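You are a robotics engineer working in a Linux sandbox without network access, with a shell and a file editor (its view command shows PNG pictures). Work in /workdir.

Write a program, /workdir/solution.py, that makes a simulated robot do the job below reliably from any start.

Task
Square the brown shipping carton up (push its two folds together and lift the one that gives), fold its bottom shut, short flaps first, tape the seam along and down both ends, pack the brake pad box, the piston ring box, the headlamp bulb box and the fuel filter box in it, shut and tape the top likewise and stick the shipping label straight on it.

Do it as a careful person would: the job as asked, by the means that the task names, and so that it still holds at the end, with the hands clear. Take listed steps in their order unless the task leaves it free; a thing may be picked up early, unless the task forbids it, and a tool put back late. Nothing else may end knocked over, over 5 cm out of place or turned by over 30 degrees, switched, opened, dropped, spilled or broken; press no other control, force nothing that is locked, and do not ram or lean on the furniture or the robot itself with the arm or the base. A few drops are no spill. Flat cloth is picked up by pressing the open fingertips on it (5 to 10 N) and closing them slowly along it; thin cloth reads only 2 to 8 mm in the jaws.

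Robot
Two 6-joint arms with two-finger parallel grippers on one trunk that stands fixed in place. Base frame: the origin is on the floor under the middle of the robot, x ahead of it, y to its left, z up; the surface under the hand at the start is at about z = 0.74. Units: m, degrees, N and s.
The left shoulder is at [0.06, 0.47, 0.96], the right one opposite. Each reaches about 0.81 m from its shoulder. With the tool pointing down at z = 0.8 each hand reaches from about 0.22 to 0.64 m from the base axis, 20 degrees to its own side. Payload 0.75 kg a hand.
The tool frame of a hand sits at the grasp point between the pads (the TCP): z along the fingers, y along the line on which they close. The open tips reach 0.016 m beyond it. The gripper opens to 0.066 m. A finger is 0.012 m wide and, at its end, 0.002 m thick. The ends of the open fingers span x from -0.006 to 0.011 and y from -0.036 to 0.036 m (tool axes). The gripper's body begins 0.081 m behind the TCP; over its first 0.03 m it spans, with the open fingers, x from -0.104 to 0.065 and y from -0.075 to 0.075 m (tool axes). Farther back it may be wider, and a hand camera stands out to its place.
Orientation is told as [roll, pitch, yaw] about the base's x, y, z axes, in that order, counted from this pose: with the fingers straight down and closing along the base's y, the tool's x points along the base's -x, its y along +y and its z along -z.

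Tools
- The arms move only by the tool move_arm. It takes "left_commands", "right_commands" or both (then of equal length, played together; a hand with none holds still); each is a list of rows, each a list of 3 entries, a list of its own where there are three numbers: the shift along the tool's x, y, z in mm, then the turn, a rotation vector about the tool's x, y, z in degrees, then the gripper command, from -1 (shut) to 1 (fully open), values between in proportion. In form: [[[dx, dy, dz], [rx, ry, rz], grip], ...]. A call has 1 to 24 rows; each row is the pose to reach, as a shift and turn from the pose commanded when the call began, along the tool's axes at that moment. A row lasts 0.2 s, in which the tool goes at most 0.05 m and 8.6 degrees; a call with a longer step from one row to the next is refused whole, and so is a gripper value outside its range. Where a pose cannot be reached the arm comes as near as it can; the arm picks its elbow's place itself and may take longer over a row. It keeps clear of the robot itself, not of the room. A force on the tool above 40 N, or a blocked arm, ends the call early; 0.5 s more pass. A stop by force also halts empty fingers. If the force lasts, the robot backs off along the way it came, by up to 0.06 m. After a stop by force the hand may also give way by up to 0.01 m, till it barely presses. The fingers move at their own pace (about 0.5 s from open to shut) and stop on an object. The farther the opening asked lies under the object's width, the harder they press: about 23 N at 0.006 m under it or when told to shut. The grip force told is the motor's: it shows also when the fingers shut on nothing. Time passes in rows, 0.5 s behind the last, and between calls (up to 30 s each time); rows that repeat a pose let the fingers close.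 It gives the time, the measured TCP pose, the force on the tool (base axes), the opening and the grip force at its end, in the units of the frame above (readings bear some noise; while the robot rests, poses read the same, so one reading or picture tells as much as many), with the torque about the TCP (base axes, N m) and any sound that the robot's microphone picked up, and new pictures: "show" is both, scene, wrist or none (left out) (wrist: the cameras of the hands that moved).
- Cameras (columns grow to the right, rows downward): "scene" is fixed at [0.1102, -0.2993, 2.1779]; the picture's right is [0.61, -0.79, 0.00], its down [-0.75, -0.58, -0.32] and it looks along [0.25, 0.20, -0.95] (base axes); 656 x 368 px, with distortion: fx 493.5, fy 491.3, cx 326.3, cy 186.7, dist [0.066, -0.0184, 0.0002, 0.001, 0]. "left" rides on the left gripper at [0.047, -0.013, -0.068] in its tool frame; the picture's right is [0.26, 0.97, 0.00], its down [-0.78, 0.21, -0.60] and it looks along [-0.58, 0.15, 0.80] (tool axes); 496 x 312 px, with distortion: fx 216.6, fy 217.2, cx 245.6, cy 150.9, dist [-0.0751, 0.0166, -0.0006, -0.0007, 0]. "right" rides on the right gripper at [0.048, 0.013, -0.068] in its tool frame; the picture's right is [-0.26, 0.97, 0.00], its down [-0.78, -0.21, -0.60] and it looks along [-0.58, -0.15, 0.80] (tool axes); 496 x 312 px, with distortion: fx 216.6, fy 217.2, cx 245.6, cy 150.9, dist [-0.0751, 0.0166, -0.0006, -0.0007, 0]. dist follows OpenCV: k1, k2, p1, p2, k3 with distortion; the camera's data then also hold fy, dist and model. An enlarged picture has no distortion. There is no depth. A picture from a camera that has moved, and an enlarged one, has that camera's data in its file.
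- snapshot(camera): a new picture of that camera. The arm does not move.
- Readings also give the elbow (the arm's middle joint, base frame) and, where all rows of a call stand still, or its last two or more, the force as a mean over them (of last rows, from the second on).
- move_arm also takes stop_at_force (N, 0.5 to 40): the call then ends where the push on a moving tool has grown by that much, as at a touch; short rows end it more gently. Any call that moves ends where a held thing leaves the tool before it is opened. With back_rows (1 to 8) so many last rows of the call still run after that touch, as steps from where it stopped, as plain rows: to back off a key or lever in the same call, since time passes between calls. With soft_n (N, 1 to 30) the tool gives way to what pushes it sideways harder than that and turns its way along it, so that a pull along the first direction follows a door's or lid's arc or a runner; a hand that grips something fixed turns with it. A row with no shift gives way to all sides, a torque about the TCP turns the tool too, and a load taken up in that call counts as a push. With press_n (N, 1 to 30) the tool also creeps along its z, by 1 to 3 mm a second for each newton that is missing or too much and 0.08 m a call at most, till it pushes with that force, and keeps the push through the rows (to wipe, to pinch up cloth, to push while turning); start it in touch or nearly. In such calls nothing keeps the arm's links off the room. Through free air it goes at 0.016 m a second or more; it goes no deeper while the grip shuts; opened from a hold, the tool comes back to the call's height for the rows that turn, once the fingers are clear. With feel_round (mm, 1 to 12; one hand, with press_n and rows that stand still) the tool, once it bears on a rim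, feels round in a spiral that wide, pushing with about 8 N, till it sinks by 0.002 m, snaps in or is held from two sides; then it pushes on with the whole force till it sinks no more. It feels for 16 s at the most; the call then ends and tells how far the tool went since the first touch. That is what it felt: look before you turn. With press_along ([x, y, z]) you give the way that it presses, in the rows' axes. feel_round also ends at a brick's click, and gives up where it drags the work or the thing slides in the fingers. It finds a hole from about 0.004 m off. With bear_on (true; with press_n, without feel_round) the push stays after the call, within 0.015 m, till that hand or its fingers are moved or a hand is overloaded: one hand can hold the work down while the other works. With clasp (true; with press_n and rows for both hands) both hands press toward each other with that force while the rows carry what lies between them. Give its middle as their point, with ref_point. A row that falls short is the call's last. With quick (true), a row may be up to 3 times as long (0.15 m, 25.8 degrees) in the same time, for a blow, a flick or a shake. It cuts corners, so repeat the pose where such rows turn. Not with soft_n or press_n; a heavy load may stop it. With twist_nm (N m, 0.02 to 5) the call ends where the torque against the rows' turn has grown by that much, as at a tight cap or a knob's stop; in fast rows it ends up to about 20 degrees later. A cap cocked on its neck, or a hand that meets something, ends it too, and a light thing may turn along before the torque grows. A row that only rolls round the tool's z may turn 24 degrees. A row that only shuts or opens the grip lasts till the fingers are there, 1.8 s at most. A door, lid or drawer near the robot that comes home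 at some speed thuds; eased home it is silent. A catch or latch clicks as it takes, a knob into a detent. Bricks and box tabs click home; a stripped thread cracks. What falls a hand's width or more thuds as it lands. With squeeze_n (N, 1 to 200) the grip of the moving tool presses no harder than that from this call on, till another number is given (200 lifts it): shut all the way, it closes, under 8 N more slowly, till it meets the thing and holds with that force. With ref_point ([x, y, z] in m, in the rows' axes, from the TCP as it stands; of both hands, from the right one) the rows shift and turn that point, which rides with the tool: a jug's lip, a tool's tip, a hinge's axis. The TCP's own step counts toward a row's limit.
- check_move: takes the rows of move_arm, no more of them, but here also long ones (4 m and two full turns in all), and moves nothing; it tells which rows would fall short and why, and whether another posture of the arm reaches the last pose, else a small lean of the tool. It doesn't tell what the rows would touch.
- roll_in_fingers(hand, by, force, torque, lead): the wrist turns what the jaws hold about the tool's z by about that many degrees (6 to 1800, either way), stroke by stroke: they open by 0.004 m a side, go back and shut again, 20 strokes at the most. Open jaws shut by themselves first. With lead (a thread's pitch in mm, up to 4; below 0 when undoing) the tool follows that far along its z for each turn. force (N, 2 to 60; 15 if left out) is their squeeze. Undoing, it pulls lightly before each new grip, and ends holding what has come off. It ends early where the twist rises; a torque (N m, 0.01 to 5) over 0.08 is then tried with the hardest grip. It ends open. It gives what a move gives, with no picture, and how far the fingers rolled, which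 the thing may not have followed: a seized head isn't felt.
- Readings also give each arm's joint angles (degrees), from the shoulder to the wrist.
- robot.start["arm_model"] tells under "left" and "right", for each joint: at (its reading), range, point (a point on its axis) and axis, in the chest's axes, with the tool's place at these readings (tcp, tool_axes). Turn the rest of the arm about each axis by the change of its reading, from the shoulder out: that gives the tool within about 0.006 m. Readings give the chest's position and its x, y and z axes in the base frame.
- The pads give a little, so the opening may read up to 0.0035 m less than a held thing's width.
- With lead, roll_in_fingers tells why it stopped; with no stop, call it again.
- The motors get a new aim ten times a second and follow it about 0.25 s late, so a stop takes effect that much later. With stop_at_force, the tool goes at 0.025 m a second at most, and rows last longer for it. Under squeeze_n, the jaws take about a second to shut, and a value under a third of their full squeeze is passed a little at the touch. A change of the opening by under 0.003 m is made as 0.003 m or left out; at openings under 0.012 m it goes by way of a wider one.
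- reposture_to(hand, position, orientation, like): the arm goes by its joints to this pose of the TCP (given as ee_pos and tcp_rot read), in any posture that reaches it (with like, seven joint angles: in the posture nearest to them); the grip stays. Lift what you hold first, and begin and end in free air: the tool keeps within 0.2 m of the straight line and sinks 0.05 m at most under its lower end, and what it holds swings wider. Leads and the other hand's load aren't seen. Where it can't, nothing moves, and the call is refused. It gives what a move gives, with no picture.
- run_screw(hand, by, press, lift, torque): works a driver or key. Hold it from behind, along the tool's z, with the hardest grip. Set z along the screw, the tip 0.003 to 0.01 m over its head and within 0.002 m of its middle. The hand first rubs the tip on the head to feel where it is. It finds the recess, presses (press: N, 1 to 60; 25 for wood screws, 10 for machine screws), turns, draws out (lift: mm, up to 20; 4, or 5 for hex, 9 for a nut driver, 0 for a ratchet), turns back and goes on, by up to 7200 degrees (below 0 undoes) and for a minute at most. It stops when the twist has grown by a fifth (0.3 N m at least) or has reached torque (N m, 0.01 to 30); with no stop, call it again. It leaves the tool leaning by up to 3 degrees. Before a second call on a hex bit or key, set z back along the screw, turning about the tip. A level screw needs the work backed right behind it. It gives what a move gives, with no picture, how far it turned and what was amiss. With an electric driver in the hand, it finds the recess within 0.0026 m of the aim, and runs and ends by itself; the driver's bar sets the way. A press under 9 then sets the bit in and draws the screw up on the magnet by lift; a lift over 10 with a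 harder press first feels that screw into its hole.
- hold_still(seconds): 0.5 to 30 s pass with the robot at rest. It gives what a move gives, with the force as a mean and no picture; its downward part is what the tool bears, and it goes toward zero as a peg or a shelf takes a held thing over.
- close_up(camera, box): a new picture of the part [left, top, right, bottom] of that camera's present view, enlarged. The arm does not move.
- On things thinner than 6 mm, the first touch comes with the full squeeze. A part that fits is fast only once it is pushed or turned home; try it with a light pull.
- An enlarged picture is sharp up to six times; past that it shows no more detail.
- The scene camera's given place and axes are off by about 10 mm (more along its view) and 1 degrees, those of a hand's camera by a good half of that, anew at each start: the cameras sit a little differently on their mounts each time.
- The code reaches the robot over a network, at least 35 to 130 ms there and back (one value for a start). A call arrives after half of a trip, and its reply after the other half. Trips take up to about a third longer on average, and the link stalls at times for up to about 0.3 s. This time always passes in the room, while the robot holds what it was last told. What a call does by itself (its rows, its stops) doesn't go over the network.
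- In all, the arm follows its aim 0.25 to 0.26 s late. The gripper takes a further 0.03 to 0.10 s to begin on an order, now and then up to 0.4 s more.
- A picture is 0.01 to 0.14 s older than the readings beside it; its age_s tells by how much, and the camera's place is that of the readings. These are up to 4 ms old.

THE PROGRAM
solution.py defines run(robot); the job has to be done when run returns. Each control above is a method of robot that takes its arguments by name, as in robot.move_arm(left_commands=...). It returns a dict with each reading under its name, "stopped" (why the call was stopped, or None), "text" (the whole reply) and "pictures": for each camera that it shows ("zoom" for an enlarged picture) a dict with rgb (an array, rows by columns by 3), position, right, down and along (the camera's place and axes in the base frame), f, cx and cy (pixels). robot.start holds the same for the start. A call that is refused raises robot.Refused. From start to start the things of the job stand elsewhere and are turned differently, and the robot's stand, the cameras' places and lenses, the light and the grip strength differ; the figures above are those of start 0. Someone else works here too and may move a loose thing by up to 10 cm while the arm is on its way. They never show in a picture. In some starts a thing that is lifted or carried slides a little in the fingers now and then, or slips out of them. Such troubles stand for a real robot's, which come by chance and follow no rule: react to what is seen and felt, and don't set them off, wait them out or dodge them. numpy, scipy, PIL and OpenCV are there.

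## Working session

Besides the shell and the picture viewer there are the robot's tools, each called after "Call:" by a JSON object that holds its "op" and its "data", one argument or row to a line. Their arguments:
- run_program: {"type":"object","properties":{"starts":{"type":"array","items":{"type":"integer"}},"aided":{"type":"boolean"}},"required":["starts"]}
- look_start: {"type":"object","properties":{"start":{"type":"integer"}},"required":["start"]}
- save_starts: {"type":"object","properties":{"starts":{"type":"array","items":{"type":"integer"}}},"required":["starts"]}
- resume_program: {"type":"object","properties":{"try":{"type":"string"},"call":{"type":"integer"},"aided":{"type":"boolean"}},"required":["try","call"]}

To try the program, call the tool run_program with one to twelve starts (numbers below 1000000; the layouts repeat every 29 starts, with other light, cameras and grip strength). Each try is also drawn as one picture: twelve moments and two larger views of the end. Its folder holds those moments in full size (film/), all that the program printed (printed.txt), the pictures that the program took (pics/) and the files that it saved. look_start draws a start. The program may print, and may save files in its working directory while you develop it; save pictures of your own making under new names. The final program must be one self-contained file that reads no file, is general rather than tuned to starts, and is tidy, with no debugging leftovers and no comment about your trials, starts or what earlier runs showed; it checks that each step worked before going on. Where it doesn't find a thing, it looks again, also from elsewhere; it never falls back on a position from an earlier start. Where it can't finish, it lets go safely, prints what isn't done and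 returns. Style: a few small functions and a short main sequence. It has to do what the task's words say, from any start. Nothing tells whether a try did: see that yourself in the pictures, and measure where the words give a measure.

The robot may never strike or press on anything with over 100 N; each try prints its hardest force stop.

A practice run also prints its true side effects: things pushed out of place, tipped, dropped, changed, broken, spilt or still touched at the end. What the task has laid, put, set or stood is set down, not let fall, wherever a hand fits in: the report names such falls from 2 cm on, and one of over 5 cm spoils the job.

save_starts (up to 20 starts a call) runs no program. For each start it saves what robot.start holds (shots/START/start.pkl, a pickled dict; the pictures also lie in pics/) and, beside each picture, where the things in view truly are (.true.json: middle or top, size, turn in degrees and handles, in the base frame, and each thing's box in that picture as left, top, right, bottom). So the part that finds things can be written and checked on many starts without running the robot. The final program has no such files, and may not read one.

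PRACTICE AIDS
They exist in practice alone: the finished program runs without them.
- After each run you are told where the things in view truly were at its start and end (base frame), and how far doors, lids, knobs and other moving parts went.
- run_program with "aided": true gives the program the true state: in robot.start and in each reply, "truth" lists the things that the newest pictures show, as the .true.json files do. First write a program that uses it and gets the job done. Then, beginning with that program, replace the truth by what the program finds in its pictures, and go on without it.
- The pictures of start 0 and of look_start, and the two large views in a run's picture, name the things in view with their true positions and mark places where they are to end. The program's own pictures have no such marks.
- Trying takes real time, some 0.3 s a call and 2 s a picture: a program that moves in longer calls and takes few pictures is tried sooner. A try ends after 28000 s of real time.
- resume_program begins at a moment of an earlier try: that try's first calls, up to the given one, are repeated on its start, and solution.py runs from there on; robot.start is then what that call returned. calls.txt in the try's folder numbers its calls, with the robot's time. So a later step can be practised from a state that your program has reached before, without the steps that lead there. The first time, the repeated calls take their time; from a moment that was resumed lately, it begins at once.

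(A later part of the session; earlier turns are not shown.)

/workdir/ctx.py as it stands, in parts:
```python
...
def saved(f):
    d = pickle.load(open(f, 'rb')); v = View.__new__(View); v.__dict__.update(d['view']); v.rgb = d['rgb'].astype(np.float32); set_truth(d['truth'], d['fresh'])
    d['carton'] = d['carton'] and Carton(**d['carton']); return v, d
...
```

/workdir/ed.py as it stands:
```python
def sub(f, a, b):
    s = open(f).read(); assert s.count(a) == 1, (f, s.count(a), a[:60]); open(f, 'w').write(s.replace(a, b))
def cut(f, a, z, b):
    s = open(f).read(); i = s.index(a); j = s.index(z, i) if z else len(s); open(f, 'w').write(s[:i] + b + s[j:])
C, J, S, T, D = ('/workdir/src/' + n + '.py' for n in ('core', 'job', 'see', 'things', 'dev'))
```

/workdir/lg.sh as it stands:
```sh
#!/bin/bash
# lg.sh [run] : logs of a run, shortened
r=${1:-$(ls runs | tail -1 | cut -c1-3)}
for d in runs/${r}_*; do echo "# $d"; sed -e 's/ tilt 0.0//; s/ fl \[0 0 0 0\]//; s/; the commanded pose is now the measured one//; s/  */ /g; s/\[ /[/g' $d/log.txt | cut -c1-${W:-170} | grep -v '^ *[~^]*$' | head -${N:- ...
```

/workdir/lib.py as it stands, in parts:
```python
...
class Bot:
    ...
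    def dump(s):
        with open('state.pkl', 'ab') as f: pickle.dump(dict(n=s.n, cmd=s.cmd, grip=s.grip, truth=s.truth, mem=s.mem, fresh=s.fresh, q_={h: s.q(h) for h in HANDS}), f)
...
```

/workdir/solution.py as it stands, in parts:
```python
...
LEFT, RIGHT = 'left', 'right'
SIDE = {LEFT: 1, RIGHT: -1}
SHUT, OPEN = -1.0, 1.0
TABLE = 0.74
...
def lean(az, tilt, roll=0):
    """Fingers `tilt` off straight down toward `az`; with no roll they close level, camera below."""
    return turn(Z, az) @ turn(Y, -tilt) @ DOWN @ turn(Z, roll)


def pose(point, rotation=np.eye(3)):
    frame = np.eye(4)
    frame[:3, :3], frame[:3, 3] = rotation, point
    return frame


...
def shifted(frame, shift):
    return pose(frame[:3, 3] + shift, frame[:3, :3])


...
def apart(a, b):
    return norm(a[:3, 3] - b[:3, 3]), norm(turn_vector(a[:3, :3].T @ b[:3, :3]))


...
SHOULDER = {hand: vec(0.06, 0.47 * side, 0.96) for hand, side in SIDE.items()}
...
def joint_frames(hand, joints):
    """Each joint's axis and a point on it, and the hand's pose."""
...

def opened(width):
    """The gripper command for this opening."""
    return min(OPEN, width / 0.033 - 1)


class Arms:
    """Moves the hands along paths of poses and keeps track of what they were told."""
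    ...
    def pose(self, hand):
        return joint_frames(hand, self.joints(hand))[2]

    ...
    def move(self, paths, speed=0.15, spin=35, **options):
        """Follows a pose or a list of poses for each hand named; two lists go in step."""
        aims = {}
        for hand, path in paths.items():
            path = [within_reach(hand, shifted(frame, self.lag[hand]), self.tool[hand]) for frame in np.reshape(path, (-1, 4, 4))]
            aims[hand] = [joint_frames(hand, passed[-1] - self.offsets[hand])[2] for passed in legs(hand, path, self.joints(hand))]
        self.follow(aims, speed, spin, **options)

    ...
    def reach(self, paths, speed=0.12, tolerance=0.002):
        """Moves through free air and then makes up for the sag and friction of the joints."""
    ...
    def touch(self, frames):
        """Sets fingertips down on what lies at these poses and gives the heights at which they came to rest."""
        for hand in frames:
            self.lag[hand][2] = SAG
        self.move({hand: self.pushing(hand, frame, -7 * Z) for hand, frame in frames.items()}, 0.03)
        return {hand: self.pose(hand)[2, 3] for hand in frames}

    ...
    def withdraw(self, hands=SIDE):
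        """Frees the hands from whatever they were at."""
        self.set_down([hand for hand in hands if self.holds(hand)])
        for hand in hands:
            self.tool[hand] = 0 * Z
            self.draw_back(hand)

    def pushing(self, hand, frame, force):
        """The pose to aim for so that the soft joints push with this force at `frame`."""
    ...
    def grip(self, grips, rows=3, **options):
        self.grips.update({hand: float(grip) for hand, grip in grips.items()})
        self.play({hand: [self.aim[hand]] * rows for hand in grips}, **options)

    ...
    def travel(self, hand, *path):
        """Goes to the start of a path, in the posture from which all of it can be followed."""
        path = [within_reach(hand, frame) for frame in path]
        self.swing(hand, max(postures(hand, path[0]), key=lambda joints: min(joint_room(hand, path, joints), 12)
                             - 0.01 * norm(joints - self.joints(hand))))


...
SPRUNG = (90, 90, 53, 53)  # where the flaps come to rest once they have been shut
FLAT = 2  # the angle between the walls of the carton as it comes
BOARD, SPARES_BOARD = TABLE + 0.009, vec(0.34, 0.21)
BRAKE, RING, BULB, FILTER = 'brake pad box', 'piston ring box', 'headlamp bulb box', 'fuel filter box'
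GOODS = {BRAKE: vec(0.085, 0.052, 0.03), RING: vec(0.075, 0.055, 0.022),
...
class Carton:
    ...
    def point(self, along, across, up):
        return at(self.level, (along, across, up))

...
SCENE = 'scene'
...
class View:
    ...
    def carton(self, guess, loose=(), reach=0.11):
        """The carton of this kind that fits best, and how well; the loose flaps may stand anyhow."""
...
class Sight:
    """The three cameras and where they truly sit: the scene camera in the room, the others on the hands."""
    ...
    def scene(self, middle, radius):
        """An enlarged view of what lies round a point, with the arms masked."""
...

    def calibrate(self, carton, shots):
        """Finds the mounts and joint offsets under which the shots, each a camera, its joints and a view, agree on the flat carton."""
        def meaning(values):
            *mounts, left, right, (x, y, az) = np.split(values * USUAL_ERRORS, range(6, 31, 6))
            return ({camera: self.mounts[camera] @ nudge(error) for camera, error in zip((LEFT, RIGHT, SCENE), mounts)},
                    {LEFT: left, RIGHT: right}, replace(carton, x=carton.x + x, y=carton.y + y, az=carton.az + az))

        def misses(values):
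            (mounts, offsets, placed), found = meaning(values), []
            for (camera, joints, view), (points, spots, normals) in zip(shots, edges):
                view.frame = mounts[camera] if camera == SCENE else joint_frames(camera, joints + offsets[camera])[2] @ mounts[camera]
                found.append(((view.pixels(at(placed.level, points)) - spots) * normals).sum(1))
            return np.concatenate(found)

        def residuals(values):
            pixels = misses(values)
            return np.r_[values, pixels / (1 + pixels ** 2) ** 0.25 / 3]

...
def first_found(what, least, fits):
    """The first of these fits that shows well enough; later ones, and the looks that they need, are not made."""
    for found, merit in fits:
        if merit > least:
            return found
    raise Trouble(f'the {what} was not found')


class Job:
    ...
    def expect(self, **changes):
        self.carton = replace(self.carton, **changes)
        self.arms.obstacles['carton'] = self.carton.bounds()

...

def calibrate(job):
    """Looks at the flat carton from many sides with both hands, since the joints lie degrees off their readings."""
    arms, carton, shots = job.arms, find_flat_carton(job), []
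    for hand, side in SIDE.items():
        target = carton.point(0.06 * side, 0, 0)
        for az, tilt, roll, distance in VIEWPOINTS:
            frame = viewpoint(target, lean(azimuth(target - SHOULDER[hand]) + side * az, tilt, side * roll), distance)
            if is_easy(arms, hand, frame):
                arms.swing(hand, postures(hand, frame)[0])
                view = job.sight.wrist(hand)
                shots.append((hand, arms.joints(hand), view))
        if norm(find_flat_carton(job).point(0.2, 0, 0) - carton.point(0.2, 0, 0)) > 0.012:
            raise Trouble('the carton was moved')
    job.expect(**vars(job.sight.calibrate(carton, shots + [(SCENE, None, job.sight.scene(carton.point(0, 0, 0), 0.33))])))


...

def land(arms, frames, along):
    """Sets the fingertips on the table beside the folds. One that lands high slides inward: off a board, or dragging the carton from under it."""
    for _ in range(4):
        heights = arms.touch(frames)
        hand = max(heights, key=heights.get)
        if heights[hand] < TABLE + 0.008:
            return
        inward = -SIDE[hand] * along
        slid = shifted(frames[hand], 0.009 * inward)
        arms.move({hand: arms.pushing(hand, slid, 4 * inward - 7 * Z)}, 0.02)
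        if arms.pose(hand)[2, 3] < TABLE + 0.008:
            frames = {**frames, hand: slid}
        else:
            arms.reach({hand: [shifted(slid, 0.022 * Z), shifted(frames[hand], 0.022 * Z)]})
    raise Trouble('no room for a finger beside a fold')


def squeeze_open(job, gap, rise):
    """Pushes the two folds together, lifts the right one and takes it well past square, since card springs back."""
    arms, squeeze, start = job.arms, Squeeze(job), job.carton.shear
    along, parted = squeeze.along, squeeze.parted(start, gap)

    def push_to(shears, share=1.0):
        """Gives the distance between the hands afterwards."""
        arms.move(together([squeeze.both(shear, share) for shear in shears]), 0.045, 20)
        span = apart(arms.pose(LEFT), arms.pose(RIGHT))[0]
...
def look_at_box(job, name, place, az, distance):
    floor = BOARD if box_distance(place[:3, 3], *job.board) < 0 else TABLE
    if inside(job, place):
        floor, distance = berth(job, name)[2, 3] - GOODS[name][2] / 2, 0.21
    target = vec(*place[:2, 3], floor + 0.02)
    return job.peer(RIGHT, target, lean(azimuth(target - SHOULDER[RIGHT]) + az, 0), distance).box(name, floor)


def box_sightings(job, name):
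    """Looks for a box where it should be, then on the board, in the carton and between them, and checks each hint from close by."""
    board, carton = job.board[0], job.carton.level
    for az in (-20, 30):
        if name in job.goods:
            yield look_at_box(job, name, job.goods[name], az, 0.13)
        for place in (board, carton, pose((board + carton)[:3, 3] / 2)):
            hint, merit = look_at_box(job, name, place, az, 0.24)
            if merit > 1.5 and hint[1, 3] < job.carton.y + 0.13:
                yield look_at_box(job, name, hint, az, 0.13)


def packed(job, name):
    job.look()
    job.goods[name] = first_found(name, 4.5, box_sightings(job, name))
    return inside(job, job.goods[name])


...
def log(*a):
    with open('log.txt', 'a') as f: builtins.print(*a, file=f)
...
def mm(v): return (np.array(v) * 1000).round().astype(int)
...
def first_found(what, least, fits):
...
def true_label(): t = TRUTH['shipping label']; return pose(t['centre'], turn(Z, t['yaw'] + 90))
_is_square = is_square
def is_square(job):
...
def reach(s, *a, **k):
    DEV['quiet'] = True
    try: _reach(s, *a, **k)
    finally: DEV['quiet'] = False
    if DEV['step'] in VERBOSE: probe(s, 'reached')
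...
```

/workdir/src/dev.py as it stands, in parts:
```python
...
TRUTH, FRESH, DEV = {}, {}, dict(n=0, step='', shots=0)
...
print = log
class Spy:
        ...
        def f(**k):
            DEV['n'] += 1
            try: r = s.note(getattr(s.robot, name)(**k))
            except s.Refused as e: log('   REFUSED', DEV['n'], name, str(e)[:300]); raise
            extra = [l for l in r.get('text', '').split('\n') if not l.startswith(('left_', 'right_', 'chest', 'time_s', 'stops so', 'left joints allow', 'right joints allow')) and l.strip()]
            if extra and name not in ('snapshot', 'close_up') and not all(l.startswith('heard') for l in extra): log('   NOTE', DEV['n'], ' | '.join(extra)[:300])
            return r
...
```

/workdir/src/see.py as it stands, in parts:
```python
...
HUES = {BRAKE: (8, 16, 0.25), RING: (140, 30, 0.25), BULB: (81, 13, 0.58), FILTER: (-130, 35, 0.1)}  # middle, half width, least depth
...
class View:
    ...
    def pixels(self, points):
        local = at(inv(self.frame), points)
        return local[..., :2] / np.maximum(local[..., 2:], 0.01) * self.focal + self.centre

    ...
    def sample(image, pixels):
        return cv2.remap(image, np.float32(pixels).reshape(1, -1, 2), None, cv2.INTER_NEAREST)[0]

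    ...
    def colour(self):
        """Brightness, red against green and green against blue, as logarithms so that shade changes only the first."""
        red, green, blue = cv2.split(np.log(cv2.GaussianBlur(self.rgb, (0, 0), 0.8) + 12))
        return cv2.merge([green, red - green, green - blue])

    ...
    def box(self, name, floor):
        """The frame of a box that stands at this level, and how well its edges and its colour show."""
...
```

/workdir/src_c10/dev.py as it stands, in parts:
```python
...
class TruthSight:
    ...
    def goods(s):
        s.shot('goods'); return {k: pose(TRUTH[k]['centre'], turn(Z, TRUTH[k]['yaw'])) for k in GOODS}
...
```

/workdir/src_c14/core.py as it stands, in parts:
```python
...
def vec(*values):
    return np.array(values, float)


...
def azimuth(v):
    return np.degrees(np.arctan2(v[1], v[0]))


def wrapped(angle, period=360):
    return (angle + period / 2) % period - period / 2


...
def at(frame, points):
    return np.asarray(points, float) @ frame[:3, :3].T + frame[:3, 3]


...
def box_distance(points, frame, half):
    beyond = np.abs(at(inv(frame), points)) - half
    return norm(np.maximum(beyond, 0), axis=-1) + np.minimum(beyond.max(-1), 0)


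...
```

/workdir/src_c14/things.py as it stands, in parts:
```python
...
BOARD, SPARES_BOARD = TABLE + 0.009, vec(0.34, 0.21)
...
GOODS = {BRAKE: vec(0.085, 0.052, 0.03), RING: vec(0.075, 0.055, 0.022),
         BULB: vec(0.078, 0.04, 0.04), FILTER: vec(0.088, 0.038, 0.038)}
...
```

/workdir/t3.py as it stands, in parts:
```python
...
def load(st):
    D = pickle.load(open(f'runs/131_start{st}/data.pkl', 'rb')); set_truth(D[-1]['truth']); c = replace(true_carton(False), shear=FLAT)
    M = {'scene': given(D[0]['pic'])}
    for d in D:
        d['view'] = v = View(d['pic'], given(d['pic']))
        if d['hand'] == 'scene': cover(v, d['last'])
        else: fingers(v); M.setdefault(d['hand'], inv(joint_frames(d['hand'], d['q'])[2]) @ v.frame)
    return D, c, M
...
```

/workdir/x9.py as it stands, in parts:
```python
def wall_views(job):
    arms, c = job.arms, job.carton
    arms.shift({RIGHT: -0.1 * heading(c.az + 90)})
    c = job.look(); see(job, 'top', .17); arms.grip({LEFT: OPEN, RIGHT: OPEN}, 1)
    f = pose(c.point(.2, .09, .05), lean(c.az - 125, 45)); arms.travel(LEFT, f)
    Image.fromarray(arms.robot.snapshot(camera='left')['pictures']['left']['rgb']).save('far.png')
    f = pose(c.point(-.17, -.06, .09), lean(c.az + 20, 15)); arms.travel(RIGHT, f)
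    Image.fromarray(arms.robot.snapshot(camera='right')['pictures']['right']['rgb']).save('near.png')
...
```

View /workdir/v/a.png

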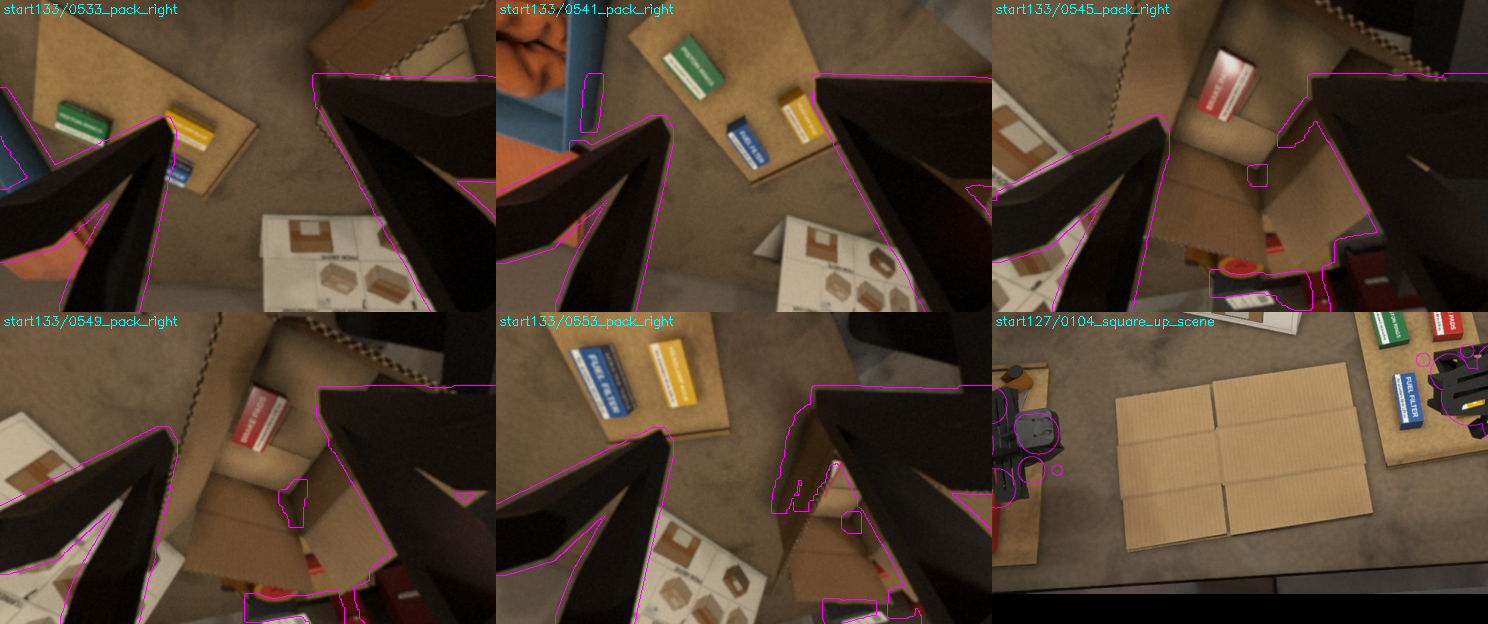

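```bash
cd /workdir && export OMP_NUM_THREADS=1 && cat > t20.py <<'E'
exec(open('ctx.py').read())
from multiprocessing import Pool
def one(f):
    v, d = saved(f); c = d['carton']; out = []
    class J: carton = c
    for name in GOODS:
        if name not in TRUTH: continue
        t = np.array(TRUTH[name]['centre']); ins = box_distance(t, c.level, vec(.11, .08, 1)) < 0
        px = v.pixels(t); vis = name in FRESH and (px > 25).all() and (px < (470, 290)).all() and not v.covered[int(px[1]), int(px[0])]
        floor = t[2] - GOODS[name][2] / 2
        if not vis: floor = BOARD
        fr, m = v.box(name, floor)
        if fr is None: out.append((f[5:-15], name, ins, vis, norm(t - v.eye), 0, 0, 9, 0, 0)); continue
        (hue, width, least), size, tint = HUES[name], GOODS[name], v.colour[..., 1] + 1j * v.colour[..., 2]
        mask = np.uint8((np.abs(wrapped(np.angle(tint, deg=True) - hue)) < width) & (np.abs(tint) > least))
        top = at(fr, size * list(product(np.linspace(-0.4, 0.4, 7), np.linspace(-0.4, 0.4, 7), [0.5])))
        out.append((f[5:-15], name, ins, vis, norm(t - v.eye), m, v.sample(mask, v.pixels(top)).mean(), norm((fr[:3, 3] - t)[:2]), abs(wrapped(azimuth(fr[:3, 0]) - TRUTH[name]['yaw'], 180)), box_distance(fr[:3, 3], c.level, vec(.11, .08, 1)) < 0))
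    return out
fs = sorted(glob.glob('runs/15[34]_start*/*_pack_right.pkl') + glob.glob('runs/151_start[37]*/*_pack_right.pkl'))
with Pool(2) as p: R = sum(p.map(one, fs), [])
pickle.dump(R, open('v/boxes.pkl', 'wb'))
E
cat > t21.py <<'E'
import pickle, numpy as np
R = pickle.load(open('v/boxes.pkl', 'rb'))
for name in sorted({r[1] for r in R}):
    for ins in (False, True):
        g = [r for r in R if r[1] == name and r[2] == ins and r[3] and r[7] < .02 and r[8] < 8]
        if g: print(name, 'inside' if ins else 'board', 'good', len(g), 'merit', np.percentile([r[5] for r in g], [0, 5, 25, 50, 100]).round(1), 'colour', np.percentile([r[6] for r in g], [0, 5, 25, 50, 100]).round(2))
    b = sorted([r for r in R if r[1] == name and r[5] > 1.5 and not (r[7] < .02 and r[8] < 8)], key=lambda r: -r[5])
    print('   bad', len(b)); [print('     ', r[0], 'ins' * bool(r[2]), 'vis' * bool(r[3]), 'd %.2f m %.1f col %.2f err %.3f %.0f' % r[4:9], 'IN' * bool(r[9])) for r in b[:7]]
    print('   missed', [(r[0][4:], round(r[4], 2)) for r in R if r[1] == name and r[3] and r[5] <= 1.5 and r[4] < .36][:6])
E
time python3 t20.py && python3 t21.py
```

```text
brake pad box board good 37 merit [ 4.9  5.3  7.3  8.8 13.8] colour [0.31 0.47 0.65 0.71 0.86]
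brake pad box inside good 27 merit [3.1 3.5 4.6 5.5 9.6] colour [0.51 0.52 0.76 0.84 0.86]
   bad 26
      154_start143/0613 ins vis d 0.34 m 6.9 col 0.43 err 0.039 89 IN
      151_start34/0502  vis d 0.24 m 6.4 col 0.43 err 0.025 0 
      154_start122/0492  vis d 0.25 m 5.7 col 0.43 err 0.036 0 
      154_start130/0509  vis d 0.24 m 5.4 col 0.39 err 0.030 0 
      154_start133/0486  vis d 0.34 m 4.9 col 0.39 err 0.033 2 
      154_start132/0611  vis d 0.36 m 4.8 col 0.43 err 0.026 2 
      151_start73/0711 ins vis d 0.35 m 4.7 col 0.84 err 0.365 13 
   missed [('start123/0619', np.float64(0.34)), ('start130/0626', np.float64(0.33))]
fuel filter box board good 102 merit [ 2.2  3.5  6.5  8.1 14.4] colour [0.33 0.37 0.57 0.66 0.86]
fuel filter box inside good 12 merit [5.6 6.  6.6 7.  8.4] colour [0.57 0.58 0.65 0.69 0.86]
   bad 26
      154_start133/0529   d 0.49 m 6.1 col 0.31 err 0.037 3 
      154_start125/0610   d 0.16 m 5.2 col 0.53 err 0.030 2 
      154_start120/0609   d 0.16 m 5.0 col 0.53 err 0.027 1 
      154_start122/0538   d 0.24 m 4.9 col 0.94 err 0.370 80 
      154_start122/0600   d 0.16 m 4.8 col 0.45 err 0.028 0 
      154_start133/0517   d 0.49 m 4.8 col 0.24 err 0.041 2 
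      153_start124/0603   d 0.15 m 4.4 col 0.45 err 0.027 1 
   missed [('start118/0762', np.float64(0.15))]
headlamp bulb box board good 81 merit [ 3.   4.   6.6  8.  12.2] colour [0.2  0.27 0.55 0.67 0.84]
headlamp bulb box inside good 13 merit [1.2 1.3 5.7 6.6 9.1] colour [0.12 0.13 0.61 0.67 0.71]
   bad 8
      151_start73/0605  vis d 0.23 m 8.9 col 0.71 err 0.023 0 
      154_start133/0517  vis d 0.41 m 7.4 col 0.67 err 0.037 0 
      154_start125/0631 ins vis d 0.32 m 6.6 col 0.41 err 0.016 88 IN
      154_start128/0685 ins vis d 0.35 m 4.8 col 0.31 err 0.022 88 IN
      154_start120/0667 ins vis d 0.37 m 4.3 col 0.33 err 0.021 87 IN
      153_start118/0827 ins vis d 0.33 m 2.9 col 0.22 err 0.026 88 IN
      154_start125/0672 ins vis d 0.36 m 2.8 col 0.24 err 0.017 89 IN
   missed [('start34/0663', np.float64(0.35)), ('start73/0573', np.float64(0.24)), ('start73/0711', np.float64(0.34)), ('start124/0659', np.float64(0.35)), ('start122/0661', np.float64(0.35)), ('start123/0659', np.float64(0.36))]
piston ring box board good 65 merit [ 4.4  5.2  6.   7.7 15.3] colour [0.29 0.44 0.67 0.71 0.84]
piston ring box inside good 28 merit [0.9 2.2 3.8 6.3 9.6] colour [0.08 0.19 0.35 0.67 0.84]
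   bad 11
      153_start124/0503   d 0.15 m 6.1 col 0.45 err 0.023 89 
      154_start130/0515  vis d 0.19 m 5.1 col 0.33 err 0.041 82 
      153_start118/0663   d 0.15 m 4.7 col 0.33 err 0.011 88 
      154_start132/0621  vis d 0.15 m 4.6 col 0.43 err 0.019 90 
      151_start34/0625 ins vis d 0.32 m 4.4 col 0.33 err 0.022 5 IN
      154_start122/0661 ins  d 0.36 m 3.0 col 0.45 err 0.020 89 IN
      154_start132/0643   d 0.51 m 2.7 col 0.31 err 0.061 4 
   missed [('start34/0663', np.float64(0.35)), ('start118/0827', np.float64(0.34))]
real	1m48.773s
user	3m31.604s
sys	0m1.651s
```

```bash
cd /workdir && ./b.py -r 154:127:1 -v square_up -c 24 -s -x once.py && cat once.py
```

```text
resume 154_start127 call 66
_u = Job.until; Job.until = lambda s, d, a, w, tries=3: _u(s, d, a, w, 1)
```

Call:
{"op": "resume_program", "data": {
  "try": "154_start127",
  "call": 66,
  "aided": true
}}

```text
start 127: the program ran to its end; ended at 244 s after 67 calls; force stops 4, the hardest at 47 N; side effects: none; picture: runs/155_start127/film.png
truly, at the start (base frame, m): brake pad box middle [0.664, -0.362, 0.764], turned -178.0 degrees; brown shipping carton inside top [0.387, 0.086, 0.828], turned -85.0 degrees; piston ring box middle [0.653, -0.263, 0.76], turned -171.0 degrees; headlamp bulb box middle [0.515, -0.378, 0.769], turned -173.0 degrees; fuel filter box middle [0.504, -0.279, 0.768], turned -176.0 degrees; shipping label middle [0.505, 0.572, 0.824], turned -90.0 degrees; brown shipping carton left bottom flap middle [0.339, 0.117, 0.749], turned to 0.0 degrees (shut 90.0, open 0.0); brown shipping carton front bottom flap middle [0.338, 0.081, 0.742], turned to 0.0 degrees (shut 90.0, open 0.0); brown shipping carton left wall middle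 [0.428, 0.125, 0.749], turned to 2.0 degrees (shut 90.0, open 0.0); orange work t-shirt middle [0.482, -0.693, 0.788], its own corners (two of the hem, then the upper outer ends) [[0.481, -0.565, 0.754], [0.507, -0.701, 0.746], [0.36, -0.59, 0.745], [0.547, -0.614, 0.745]], the middle of its top edge [0.453, -0.822, 0.749], 13% lying open; brown shipping carton left top flap middle [0.518, 0.133, 0.749], turned to 0.0 degrees (shut 90.0, open 0.0); laundry basket middle [0.465, -0.695, 0.782], turned -90.0 degrees; brown shipping carton front top flap middle [0.525, 0.099, 0.742], turned to 0.0 degrees (shut 90.0, open 0.0); brown shipping carton back bottom flap middle [0.354, -0.088, 0.752], turned to 0.0 degrees (shut 90.0, open 0.0); brown shipping carton back wall middle [0.447, -0.079, 0.752], turned to 178.0 degrees (shut 90.0, open 0.0); brown shipping carton back top flap middle [0.541, -0.071, 0.752], turned to 0.0 degrees (shut 90.0, open 0.0)
truly, at the end (base frame, m): brown shipping carton middle [0.424, 0.095, 0.742], turned -84.0 degrees; brake pad box middle [0.664, -0.362, 0.764], turned -178.0 degrees; brown shipping carton inside top [0.38, 0.091, 0.828], turned -84.0 degrees; piston ring box middle [0.653, -0.263, 0.76], turned -171.0 degrees; headlamp bulb box middle [0.515, -0.378, 0.769], turned -173.0 degrees; fuel filter box middle [0.504, -0.279, 0.768], turned -176.0 degrees; shipping label middle [0.505, 0.572, 0.824], turned -90.0 degrees; brown shipping carton left wall middle [0.421, 0.13, 0.749], turned to 2.0 degrees (shut 90.0, open 0.0); brown shipping carton left bottom flap middle [0.332, 0.121, 0.749], turned to 0.0 degrees (shut 90.0, open 0.0); red tape gun middle [0.444, 0.425, 0.778], turned 0.0 degrees; brown shipping carton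 left top flap middle [0.511, 0.138, 0.749], turned to 0.0 degrees (shut 90.0, open 0.0); brown shipping carton front bottom flap middle [0.331, 0.086, 0.742], turned to 0.1 degrees (shut 90.0, open 0.0); brown shipping carton front top flap middle [0.518, 0.104, 0.742], turned to 0.1 degrees (shut 90.0, open 0.0); tape board middle [0.445, 0.49, 0.75], turned -90.0 degrees; label feeder middle [0.531, 0.572, 0.786], turned -90.0 degrees; brown shipping carton back wall middle [0.441, -0.074, 0.752], turned to 178.0 degrees (shut 90.0, open 0.0)
truly, parts that move: brown shipping carton left bottom flap turns from 90 (shut) to 0 (open) degrees: 0 at the start, 0 to 0 on the way, 0 at the end; brown shipping carton front bottom flap turns from 90 (shut) to 0 (open) degrees: 0 at the start, 0 to 0.1 on the way, 0.1 at the end; brown shipping carton left wall turns from 90 (shut) to 0 (open) degrees: 2 at the start, 2 to 2 on the way, 2 at the end; brown shipping carton left top flap turns from 90 (shut) to 0 (open) degrees: 0 at the start, 0 to 0 on the way, 0 at the end; brown shipping carton front top flap turns from 90 (shut) to 0 (open) degrees: 0 at the start, 0 to 0.1 on the way, 0.1 at the end; brown shipping carton back bottom flap turns from 90 (shut) to 0 (open) degrees: 0 at the start, 0 to 0 on the way, 0 at the end; brown shipping carton back wall turns from 90 (shut) to 0 (open) degrees: 178 at the start, 178 to 178 on the way, 178 at the end; brown shipping carton back top flap turns from 90 (shut) to 0 (open) degrees: 0 at the start, 0 to 0 on the way, 0 at the end
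```

```bash
cd /workdir && N=70 W=170 ./lg.sh 155; tail -22 runs/154_start127/log.txt | head -0; grep -H "tape gun.*err" runs/15[134]_*/log.txt | awk '!s[$1]++' | sed -e 's/runs.//; s/.log.txt://; s/  */ /g; s/\[ /[/g'
```

```text
# runs/155_start127
== 1 square_up 70 t=156
 72 (0.447,-0.001) az 95 sh 2 lying m 34 
 74 L [256 76 580] F[1 0 -2] g0 R [-518 -44 384] F[-1 -2 -1] g66 (0.439,0.005) az 95 sh 2 lying 
 78 L [9 11 14] F[9 6 15] g0 R [-517 -44 386] F[-1 -2 -2] g66 (0.440,0.004) az 95 sh 2 lying 
 80 L [9 11 14] F[-10 -9 11] g0 (0.436,0.008) az 96 sh 2 lying 
 82 L [11 14 46] F[-1 0 -4] g0 (0.433,0.010) az 95 sh 2 lying 
 85 (0.440,0.004) az 95 sh 1 lying fl [0 -2 1 0] m 34 
 87 L [169 -174 191] F[-3 -5 0] g0 R [-524 -49 389] F[0 -2 0] g0 
 95 reached L [208 -6 17] F[0 0 1] g0 R [-223 -8 11] F[0 1 2] g0 
 98 L [211 -3 2] F[4 6 16] g0 R [-224 -6 -5] F[-6 10 25] g0 
 100 
 105 reached L [208 -7 18] F[1 3 0] g0 
 107 L [208 -5 1] F[15 15 28] g0 
 NOTE 108 stopped in row 5 (left hand): the force on the tool passed its limit at 42 N (the readings are from after the stop)
 109 L [207 -8 2] F[-1 -2 0] g0 
 111 L [204 -6 2] F[19 15 29] g1 
 117 reached L [209 -7 14] F[0 2 -3] g0 
 NOTE 118 stopped in row 7 (left hand): the force on the tool passed its limit at 47 N (the readings are from after the stop)
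 119 L [209 -9 2] F[2 2 5] g3 
 121 R [-221 -6 -4] F[-3 3 11] g0 
 NOTE 122 stopped in row 5 (left hand): the force on the tool passed its limit at 42 N (the readings are from after the stop)
 123 L [208 -11 3] F[0 -1 0] g0 
 NOTE 124 stopped in row 16 (left hand): the force on the tool passed its limit at 40 N (the readings are from after the stop)
 125 L [205 -11 2] F[0 -1 1] g0 (0.433,0.010) az 96 sh 2 lying 
Trouble in trying to square the carton up: stopped in row 16 (left hand): the force on the tool passed its limit at 40 N (the readings are from after the stop)
 127 L [237 2 175] F[0 0 -4] g0 (0.433,0.010) az 95 sh 2 lying 
 129 R [-239 7 184] F[0 -1 -3] g0 (0.433,0.010) az 96 sh 2 lying 
FAILED could not square the carton up
== end call 133 t 239.0
151_start34 67 tape gun [356 295] 4 m 29 err [4 2 0] 1
151_start56 60 tape gun [449 401] 0 m 27 err [-1 -7 0] 0
151_start58 66 tape gun [400 357] 1 m 28 err [0 -1 0] 1
151_start59 62 tape gun [348 339] 1 m 29 err [3 -5 0] 0
151_start68 62 tape gun [344 251] -1 m 28 err [0 3 0] 1
151_start71 57 tape gun [342 203] 0 m 25 err [-2 -6 0] 0
151_start73 61 tape gun [322 195] 5 m 25 err [-1 0 0] 1
151_start80 61 tape gun [357 413] 0 m 29 err [-4 2 0] 1
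151_start86 65 tape gun [432 408] -4 m 27 err [-5 2 0] 0
153_start118 55 tape gun [338 301] -3 m 27 err [5 -2 0] -1
153_start124 65 tape gun [433 360] -0 m 28 err [3 3 0] 0
154_start120 65 tape gun [356 306] 1 m 30 err [6 -2 0] 1
154_start122 65 tape gun [396 255] -0 m 30 err [2 -4 0] 0
154_start123 54 tape gun [377 249] 2 m 22 err [-2 1 0] 1
154_start125 66 tape gun [373 302] -2 m 36 err [10 -6 0] 1
154_start127 64 tape gun [361 402] 0 m 28 err [11 -6 0] 0
154_start128 61 tape gun [340 346] -0 m 22 err [-4 2 0] 2
154_start130 61 tape gun [366 247] 3 m 27 err [4 -2 0] 0
154_start132 61 tape gun [369 387] 5 m 26 err [-1 3 0] 1
154_start133 61 tape gun [379 363] 1 m 30 err [-5 3 0] 1
154_start143 59 tape gun [453 402] -0 m 25 err [3 -6 0] 0
```

```bash
cd /workdir && python3 - <<'E'
from ed import *
sub(C, '''def opened(width):''', '''def tip_height(frame):
    """The height of the lower edge of the shut fingertips."""
    return frame[2, 3] - 0.006 * abs(frame[2, 0])


def opened(width):''')
sub(C, "        return {hand: self.pose(hand)[2, 3] for hand in frames}", "        return {hand: tip_height(self.pose(hand)) for hand in frames}")
sub(T, "FLAT = 2  # the angle between the walls of the carton as it comes\n", "FLAT = 2  # the angle between the walls of the carton as it comes\nFLAT_TOP = {LEFT: TABLE + 0.011, RIGHT: TABLE + 0.014}  # in the middle of each half\n")
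sub(S, '''    def calibrate(self, carton, shots):
        """Finds the mounts and joint offsets under which the shots, each a camera, its joints and a view, agree on the flat carton."""''',
'''    def calibrate(self, carton, shots, touches):
        """Finds the mounts and joint offsets under which all shots and touches agree on the flat carton.

        A shot is a camera, the joint angles of its arm and a view; a touch is the joint angles with the fingertips on the carton.
        """''')
sub(S, """            pixels = misses(values)
            return np.r_[values, pixels / (1 + pixels ** 2) ** 0.25 / 3]""", """            pixels, offsets = misses(values), meaning(values)[1]
            gaps = [tip_height(joint_frames(hand, touches[hand] + offsets[hand])[2]) - FLAT_TOP[hand] for hand in SIDE]
            return np.r_[values, pixels / (1 + pixels ** 2) ** 0.25 / 3, np.divide(gaps, 0.0006)]""")
sub(J, '''def calibrate(job):''', '''def feel_carton(job, hand):
    """The joint angles with the fingertips set down on the flat carton."""
    spot = job.carton.point(0.12 * SIDE[hand], 0, -0.002)
    frame = pose(spot, lean(azimuth(spot - SHOULDER[hand]), 8))
    job.arms.grip({hand: SHUT}, 1)
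    job.arms.travel(hand, shifted(frame, 0.04 * Z), frame)
    job.arms.touch({hand: frame})
    joints = job.arms.joints(hand)
    job.arms.withdraw([hand])
    return joints


def calibrate(job):''')
sub(J, """    for hand, side in SIDE.items():
        target = carton.point(0.06 * side, 0, 0)""", """    arms.grip({LEFT: OPEN, RIGHT: OPEN}, 1)
    for hand, side in SIDE.items():
        target = carton.point(0.06 * side, 0, 0)""")
sub(J, "    job.expect(**vars(job.sight.calibrate(carton, shots + [(SCENE, None, job.sight.scene(carton.point(0, 0, 0), 0.33))])))",
"""    shots.append((SCENE, None, job.sight.scene(carton.point(0, 0, 0), 0.33)))
    job.expect(**vars(job.sight.calibrate(carton, shots, {hand: feel_carton(job, hand) for hand in SIDE})))""")
cut(J, "def land(arms, frames, along):", "def squeeze_open(", '''def land(arms, frames, along):
    """Sets the fingertips on the table beside the folds. One that lands high slides inward: off a board, or dragging the carton from under it."""
    for _ in range(4):
        hand, height = max(arms.touch(frames).items(), key=second)
        if height < TABLE + 0.005:
            return
        inward = -SIDE[hand] * along
        slid = shifted(frames[hand], 0.009 * inward)
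        arms.move({hand: arms.pushing(hand, slid, 4 * inward - 7 * Z)}, 0.02)
        if tip_height(arms.pose(hand)) < height - 0.004:
            frames = {**frames, hand: slid}
        else:
            arms.reach({hand: [shifted(slid, 0.022 * Z), shifted(frames[hand], 0.022 * Z)]})
    arms.touch(frames)


''')
sub(J, """            yield look_at_box(job, name, job.goods[name], az, 0.13)
""", """            box, merit = look_at_box(job, name, job.goods[name], az, 0.13)
            yield box, merit * (2 if merit and apart(box, job.goods[name])[0] < 0.025 else 1)
""")
sub(J, "first_found(name, 4.5, box_sightings(job, name))", "first_found(name, 4, box_sightings(job, name))")
sub(J, '''"""Looks for a box where it should be, then on the board, in the carton and between them, and checks each hint from close by."""''',
'''"""Looks for a box where it should be, where less proof will do, then on the board, in the carton and between them."""''')
sub(D, "_is_square = is_square", '''_touch = Arms.touch
def touch(s, frames):
    r = _touch(s, frames); log('   touch', *(f'{h[0]} {1000 * (z - TABLE):.1f} F{np.round(s.reading[h + "_ft_force"][2]):.0f}' for h, z in r.items())); return r
Arms.touch = touch
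_cal = Sight.calibrate
def cal(s, carton, shots, touches):
    if 'BOTH' in globals():
        keep_ = dict(s.mounts), dict(s.arms.offsets), dict(FLAT_TOP), tip_height, [v.edges for *_, v in shots]; globals()['tip_height'] = lambda f: .75; FLAT_TOP.update(left=.75, right=.75)
        c = _cal(s, carton, shots, touches); globals()['tip_height'] = keep_[3]; FLAT_TOP.update(keep_[2])
        log('   without touch', *(s.arms.offsets[h].round(1) for h in SIDE), mm([tip_height(joint_frames(h, touches[h] + s.arms.offsets[h])[2]) - FLAT_TOP[h] for h in SIDE]), mm([c.x, c.y]))
        s.mounts, s.arms.offsets = keep_[:2]
        for (*_, v), e in zip(shots, keep_[4]): v.edges = e
    c = _cal(s, carton, shots, touches); 'BOTH' in globals() and log('   with', mm([c.x, c.y])); return c
Sight.calibrate = cal
_is_square = is_square''')
E
echo "BOTH = True
_u = Job.until; Job.until = lambda s, d, a, w, tries=3: _u(s, d, a, w, 2)" > both.py; ./b.py -l 1 -v square_up -s -x both.py && python3 -c "exec(open('solution.py').read())"
```

```text
(no output)
```

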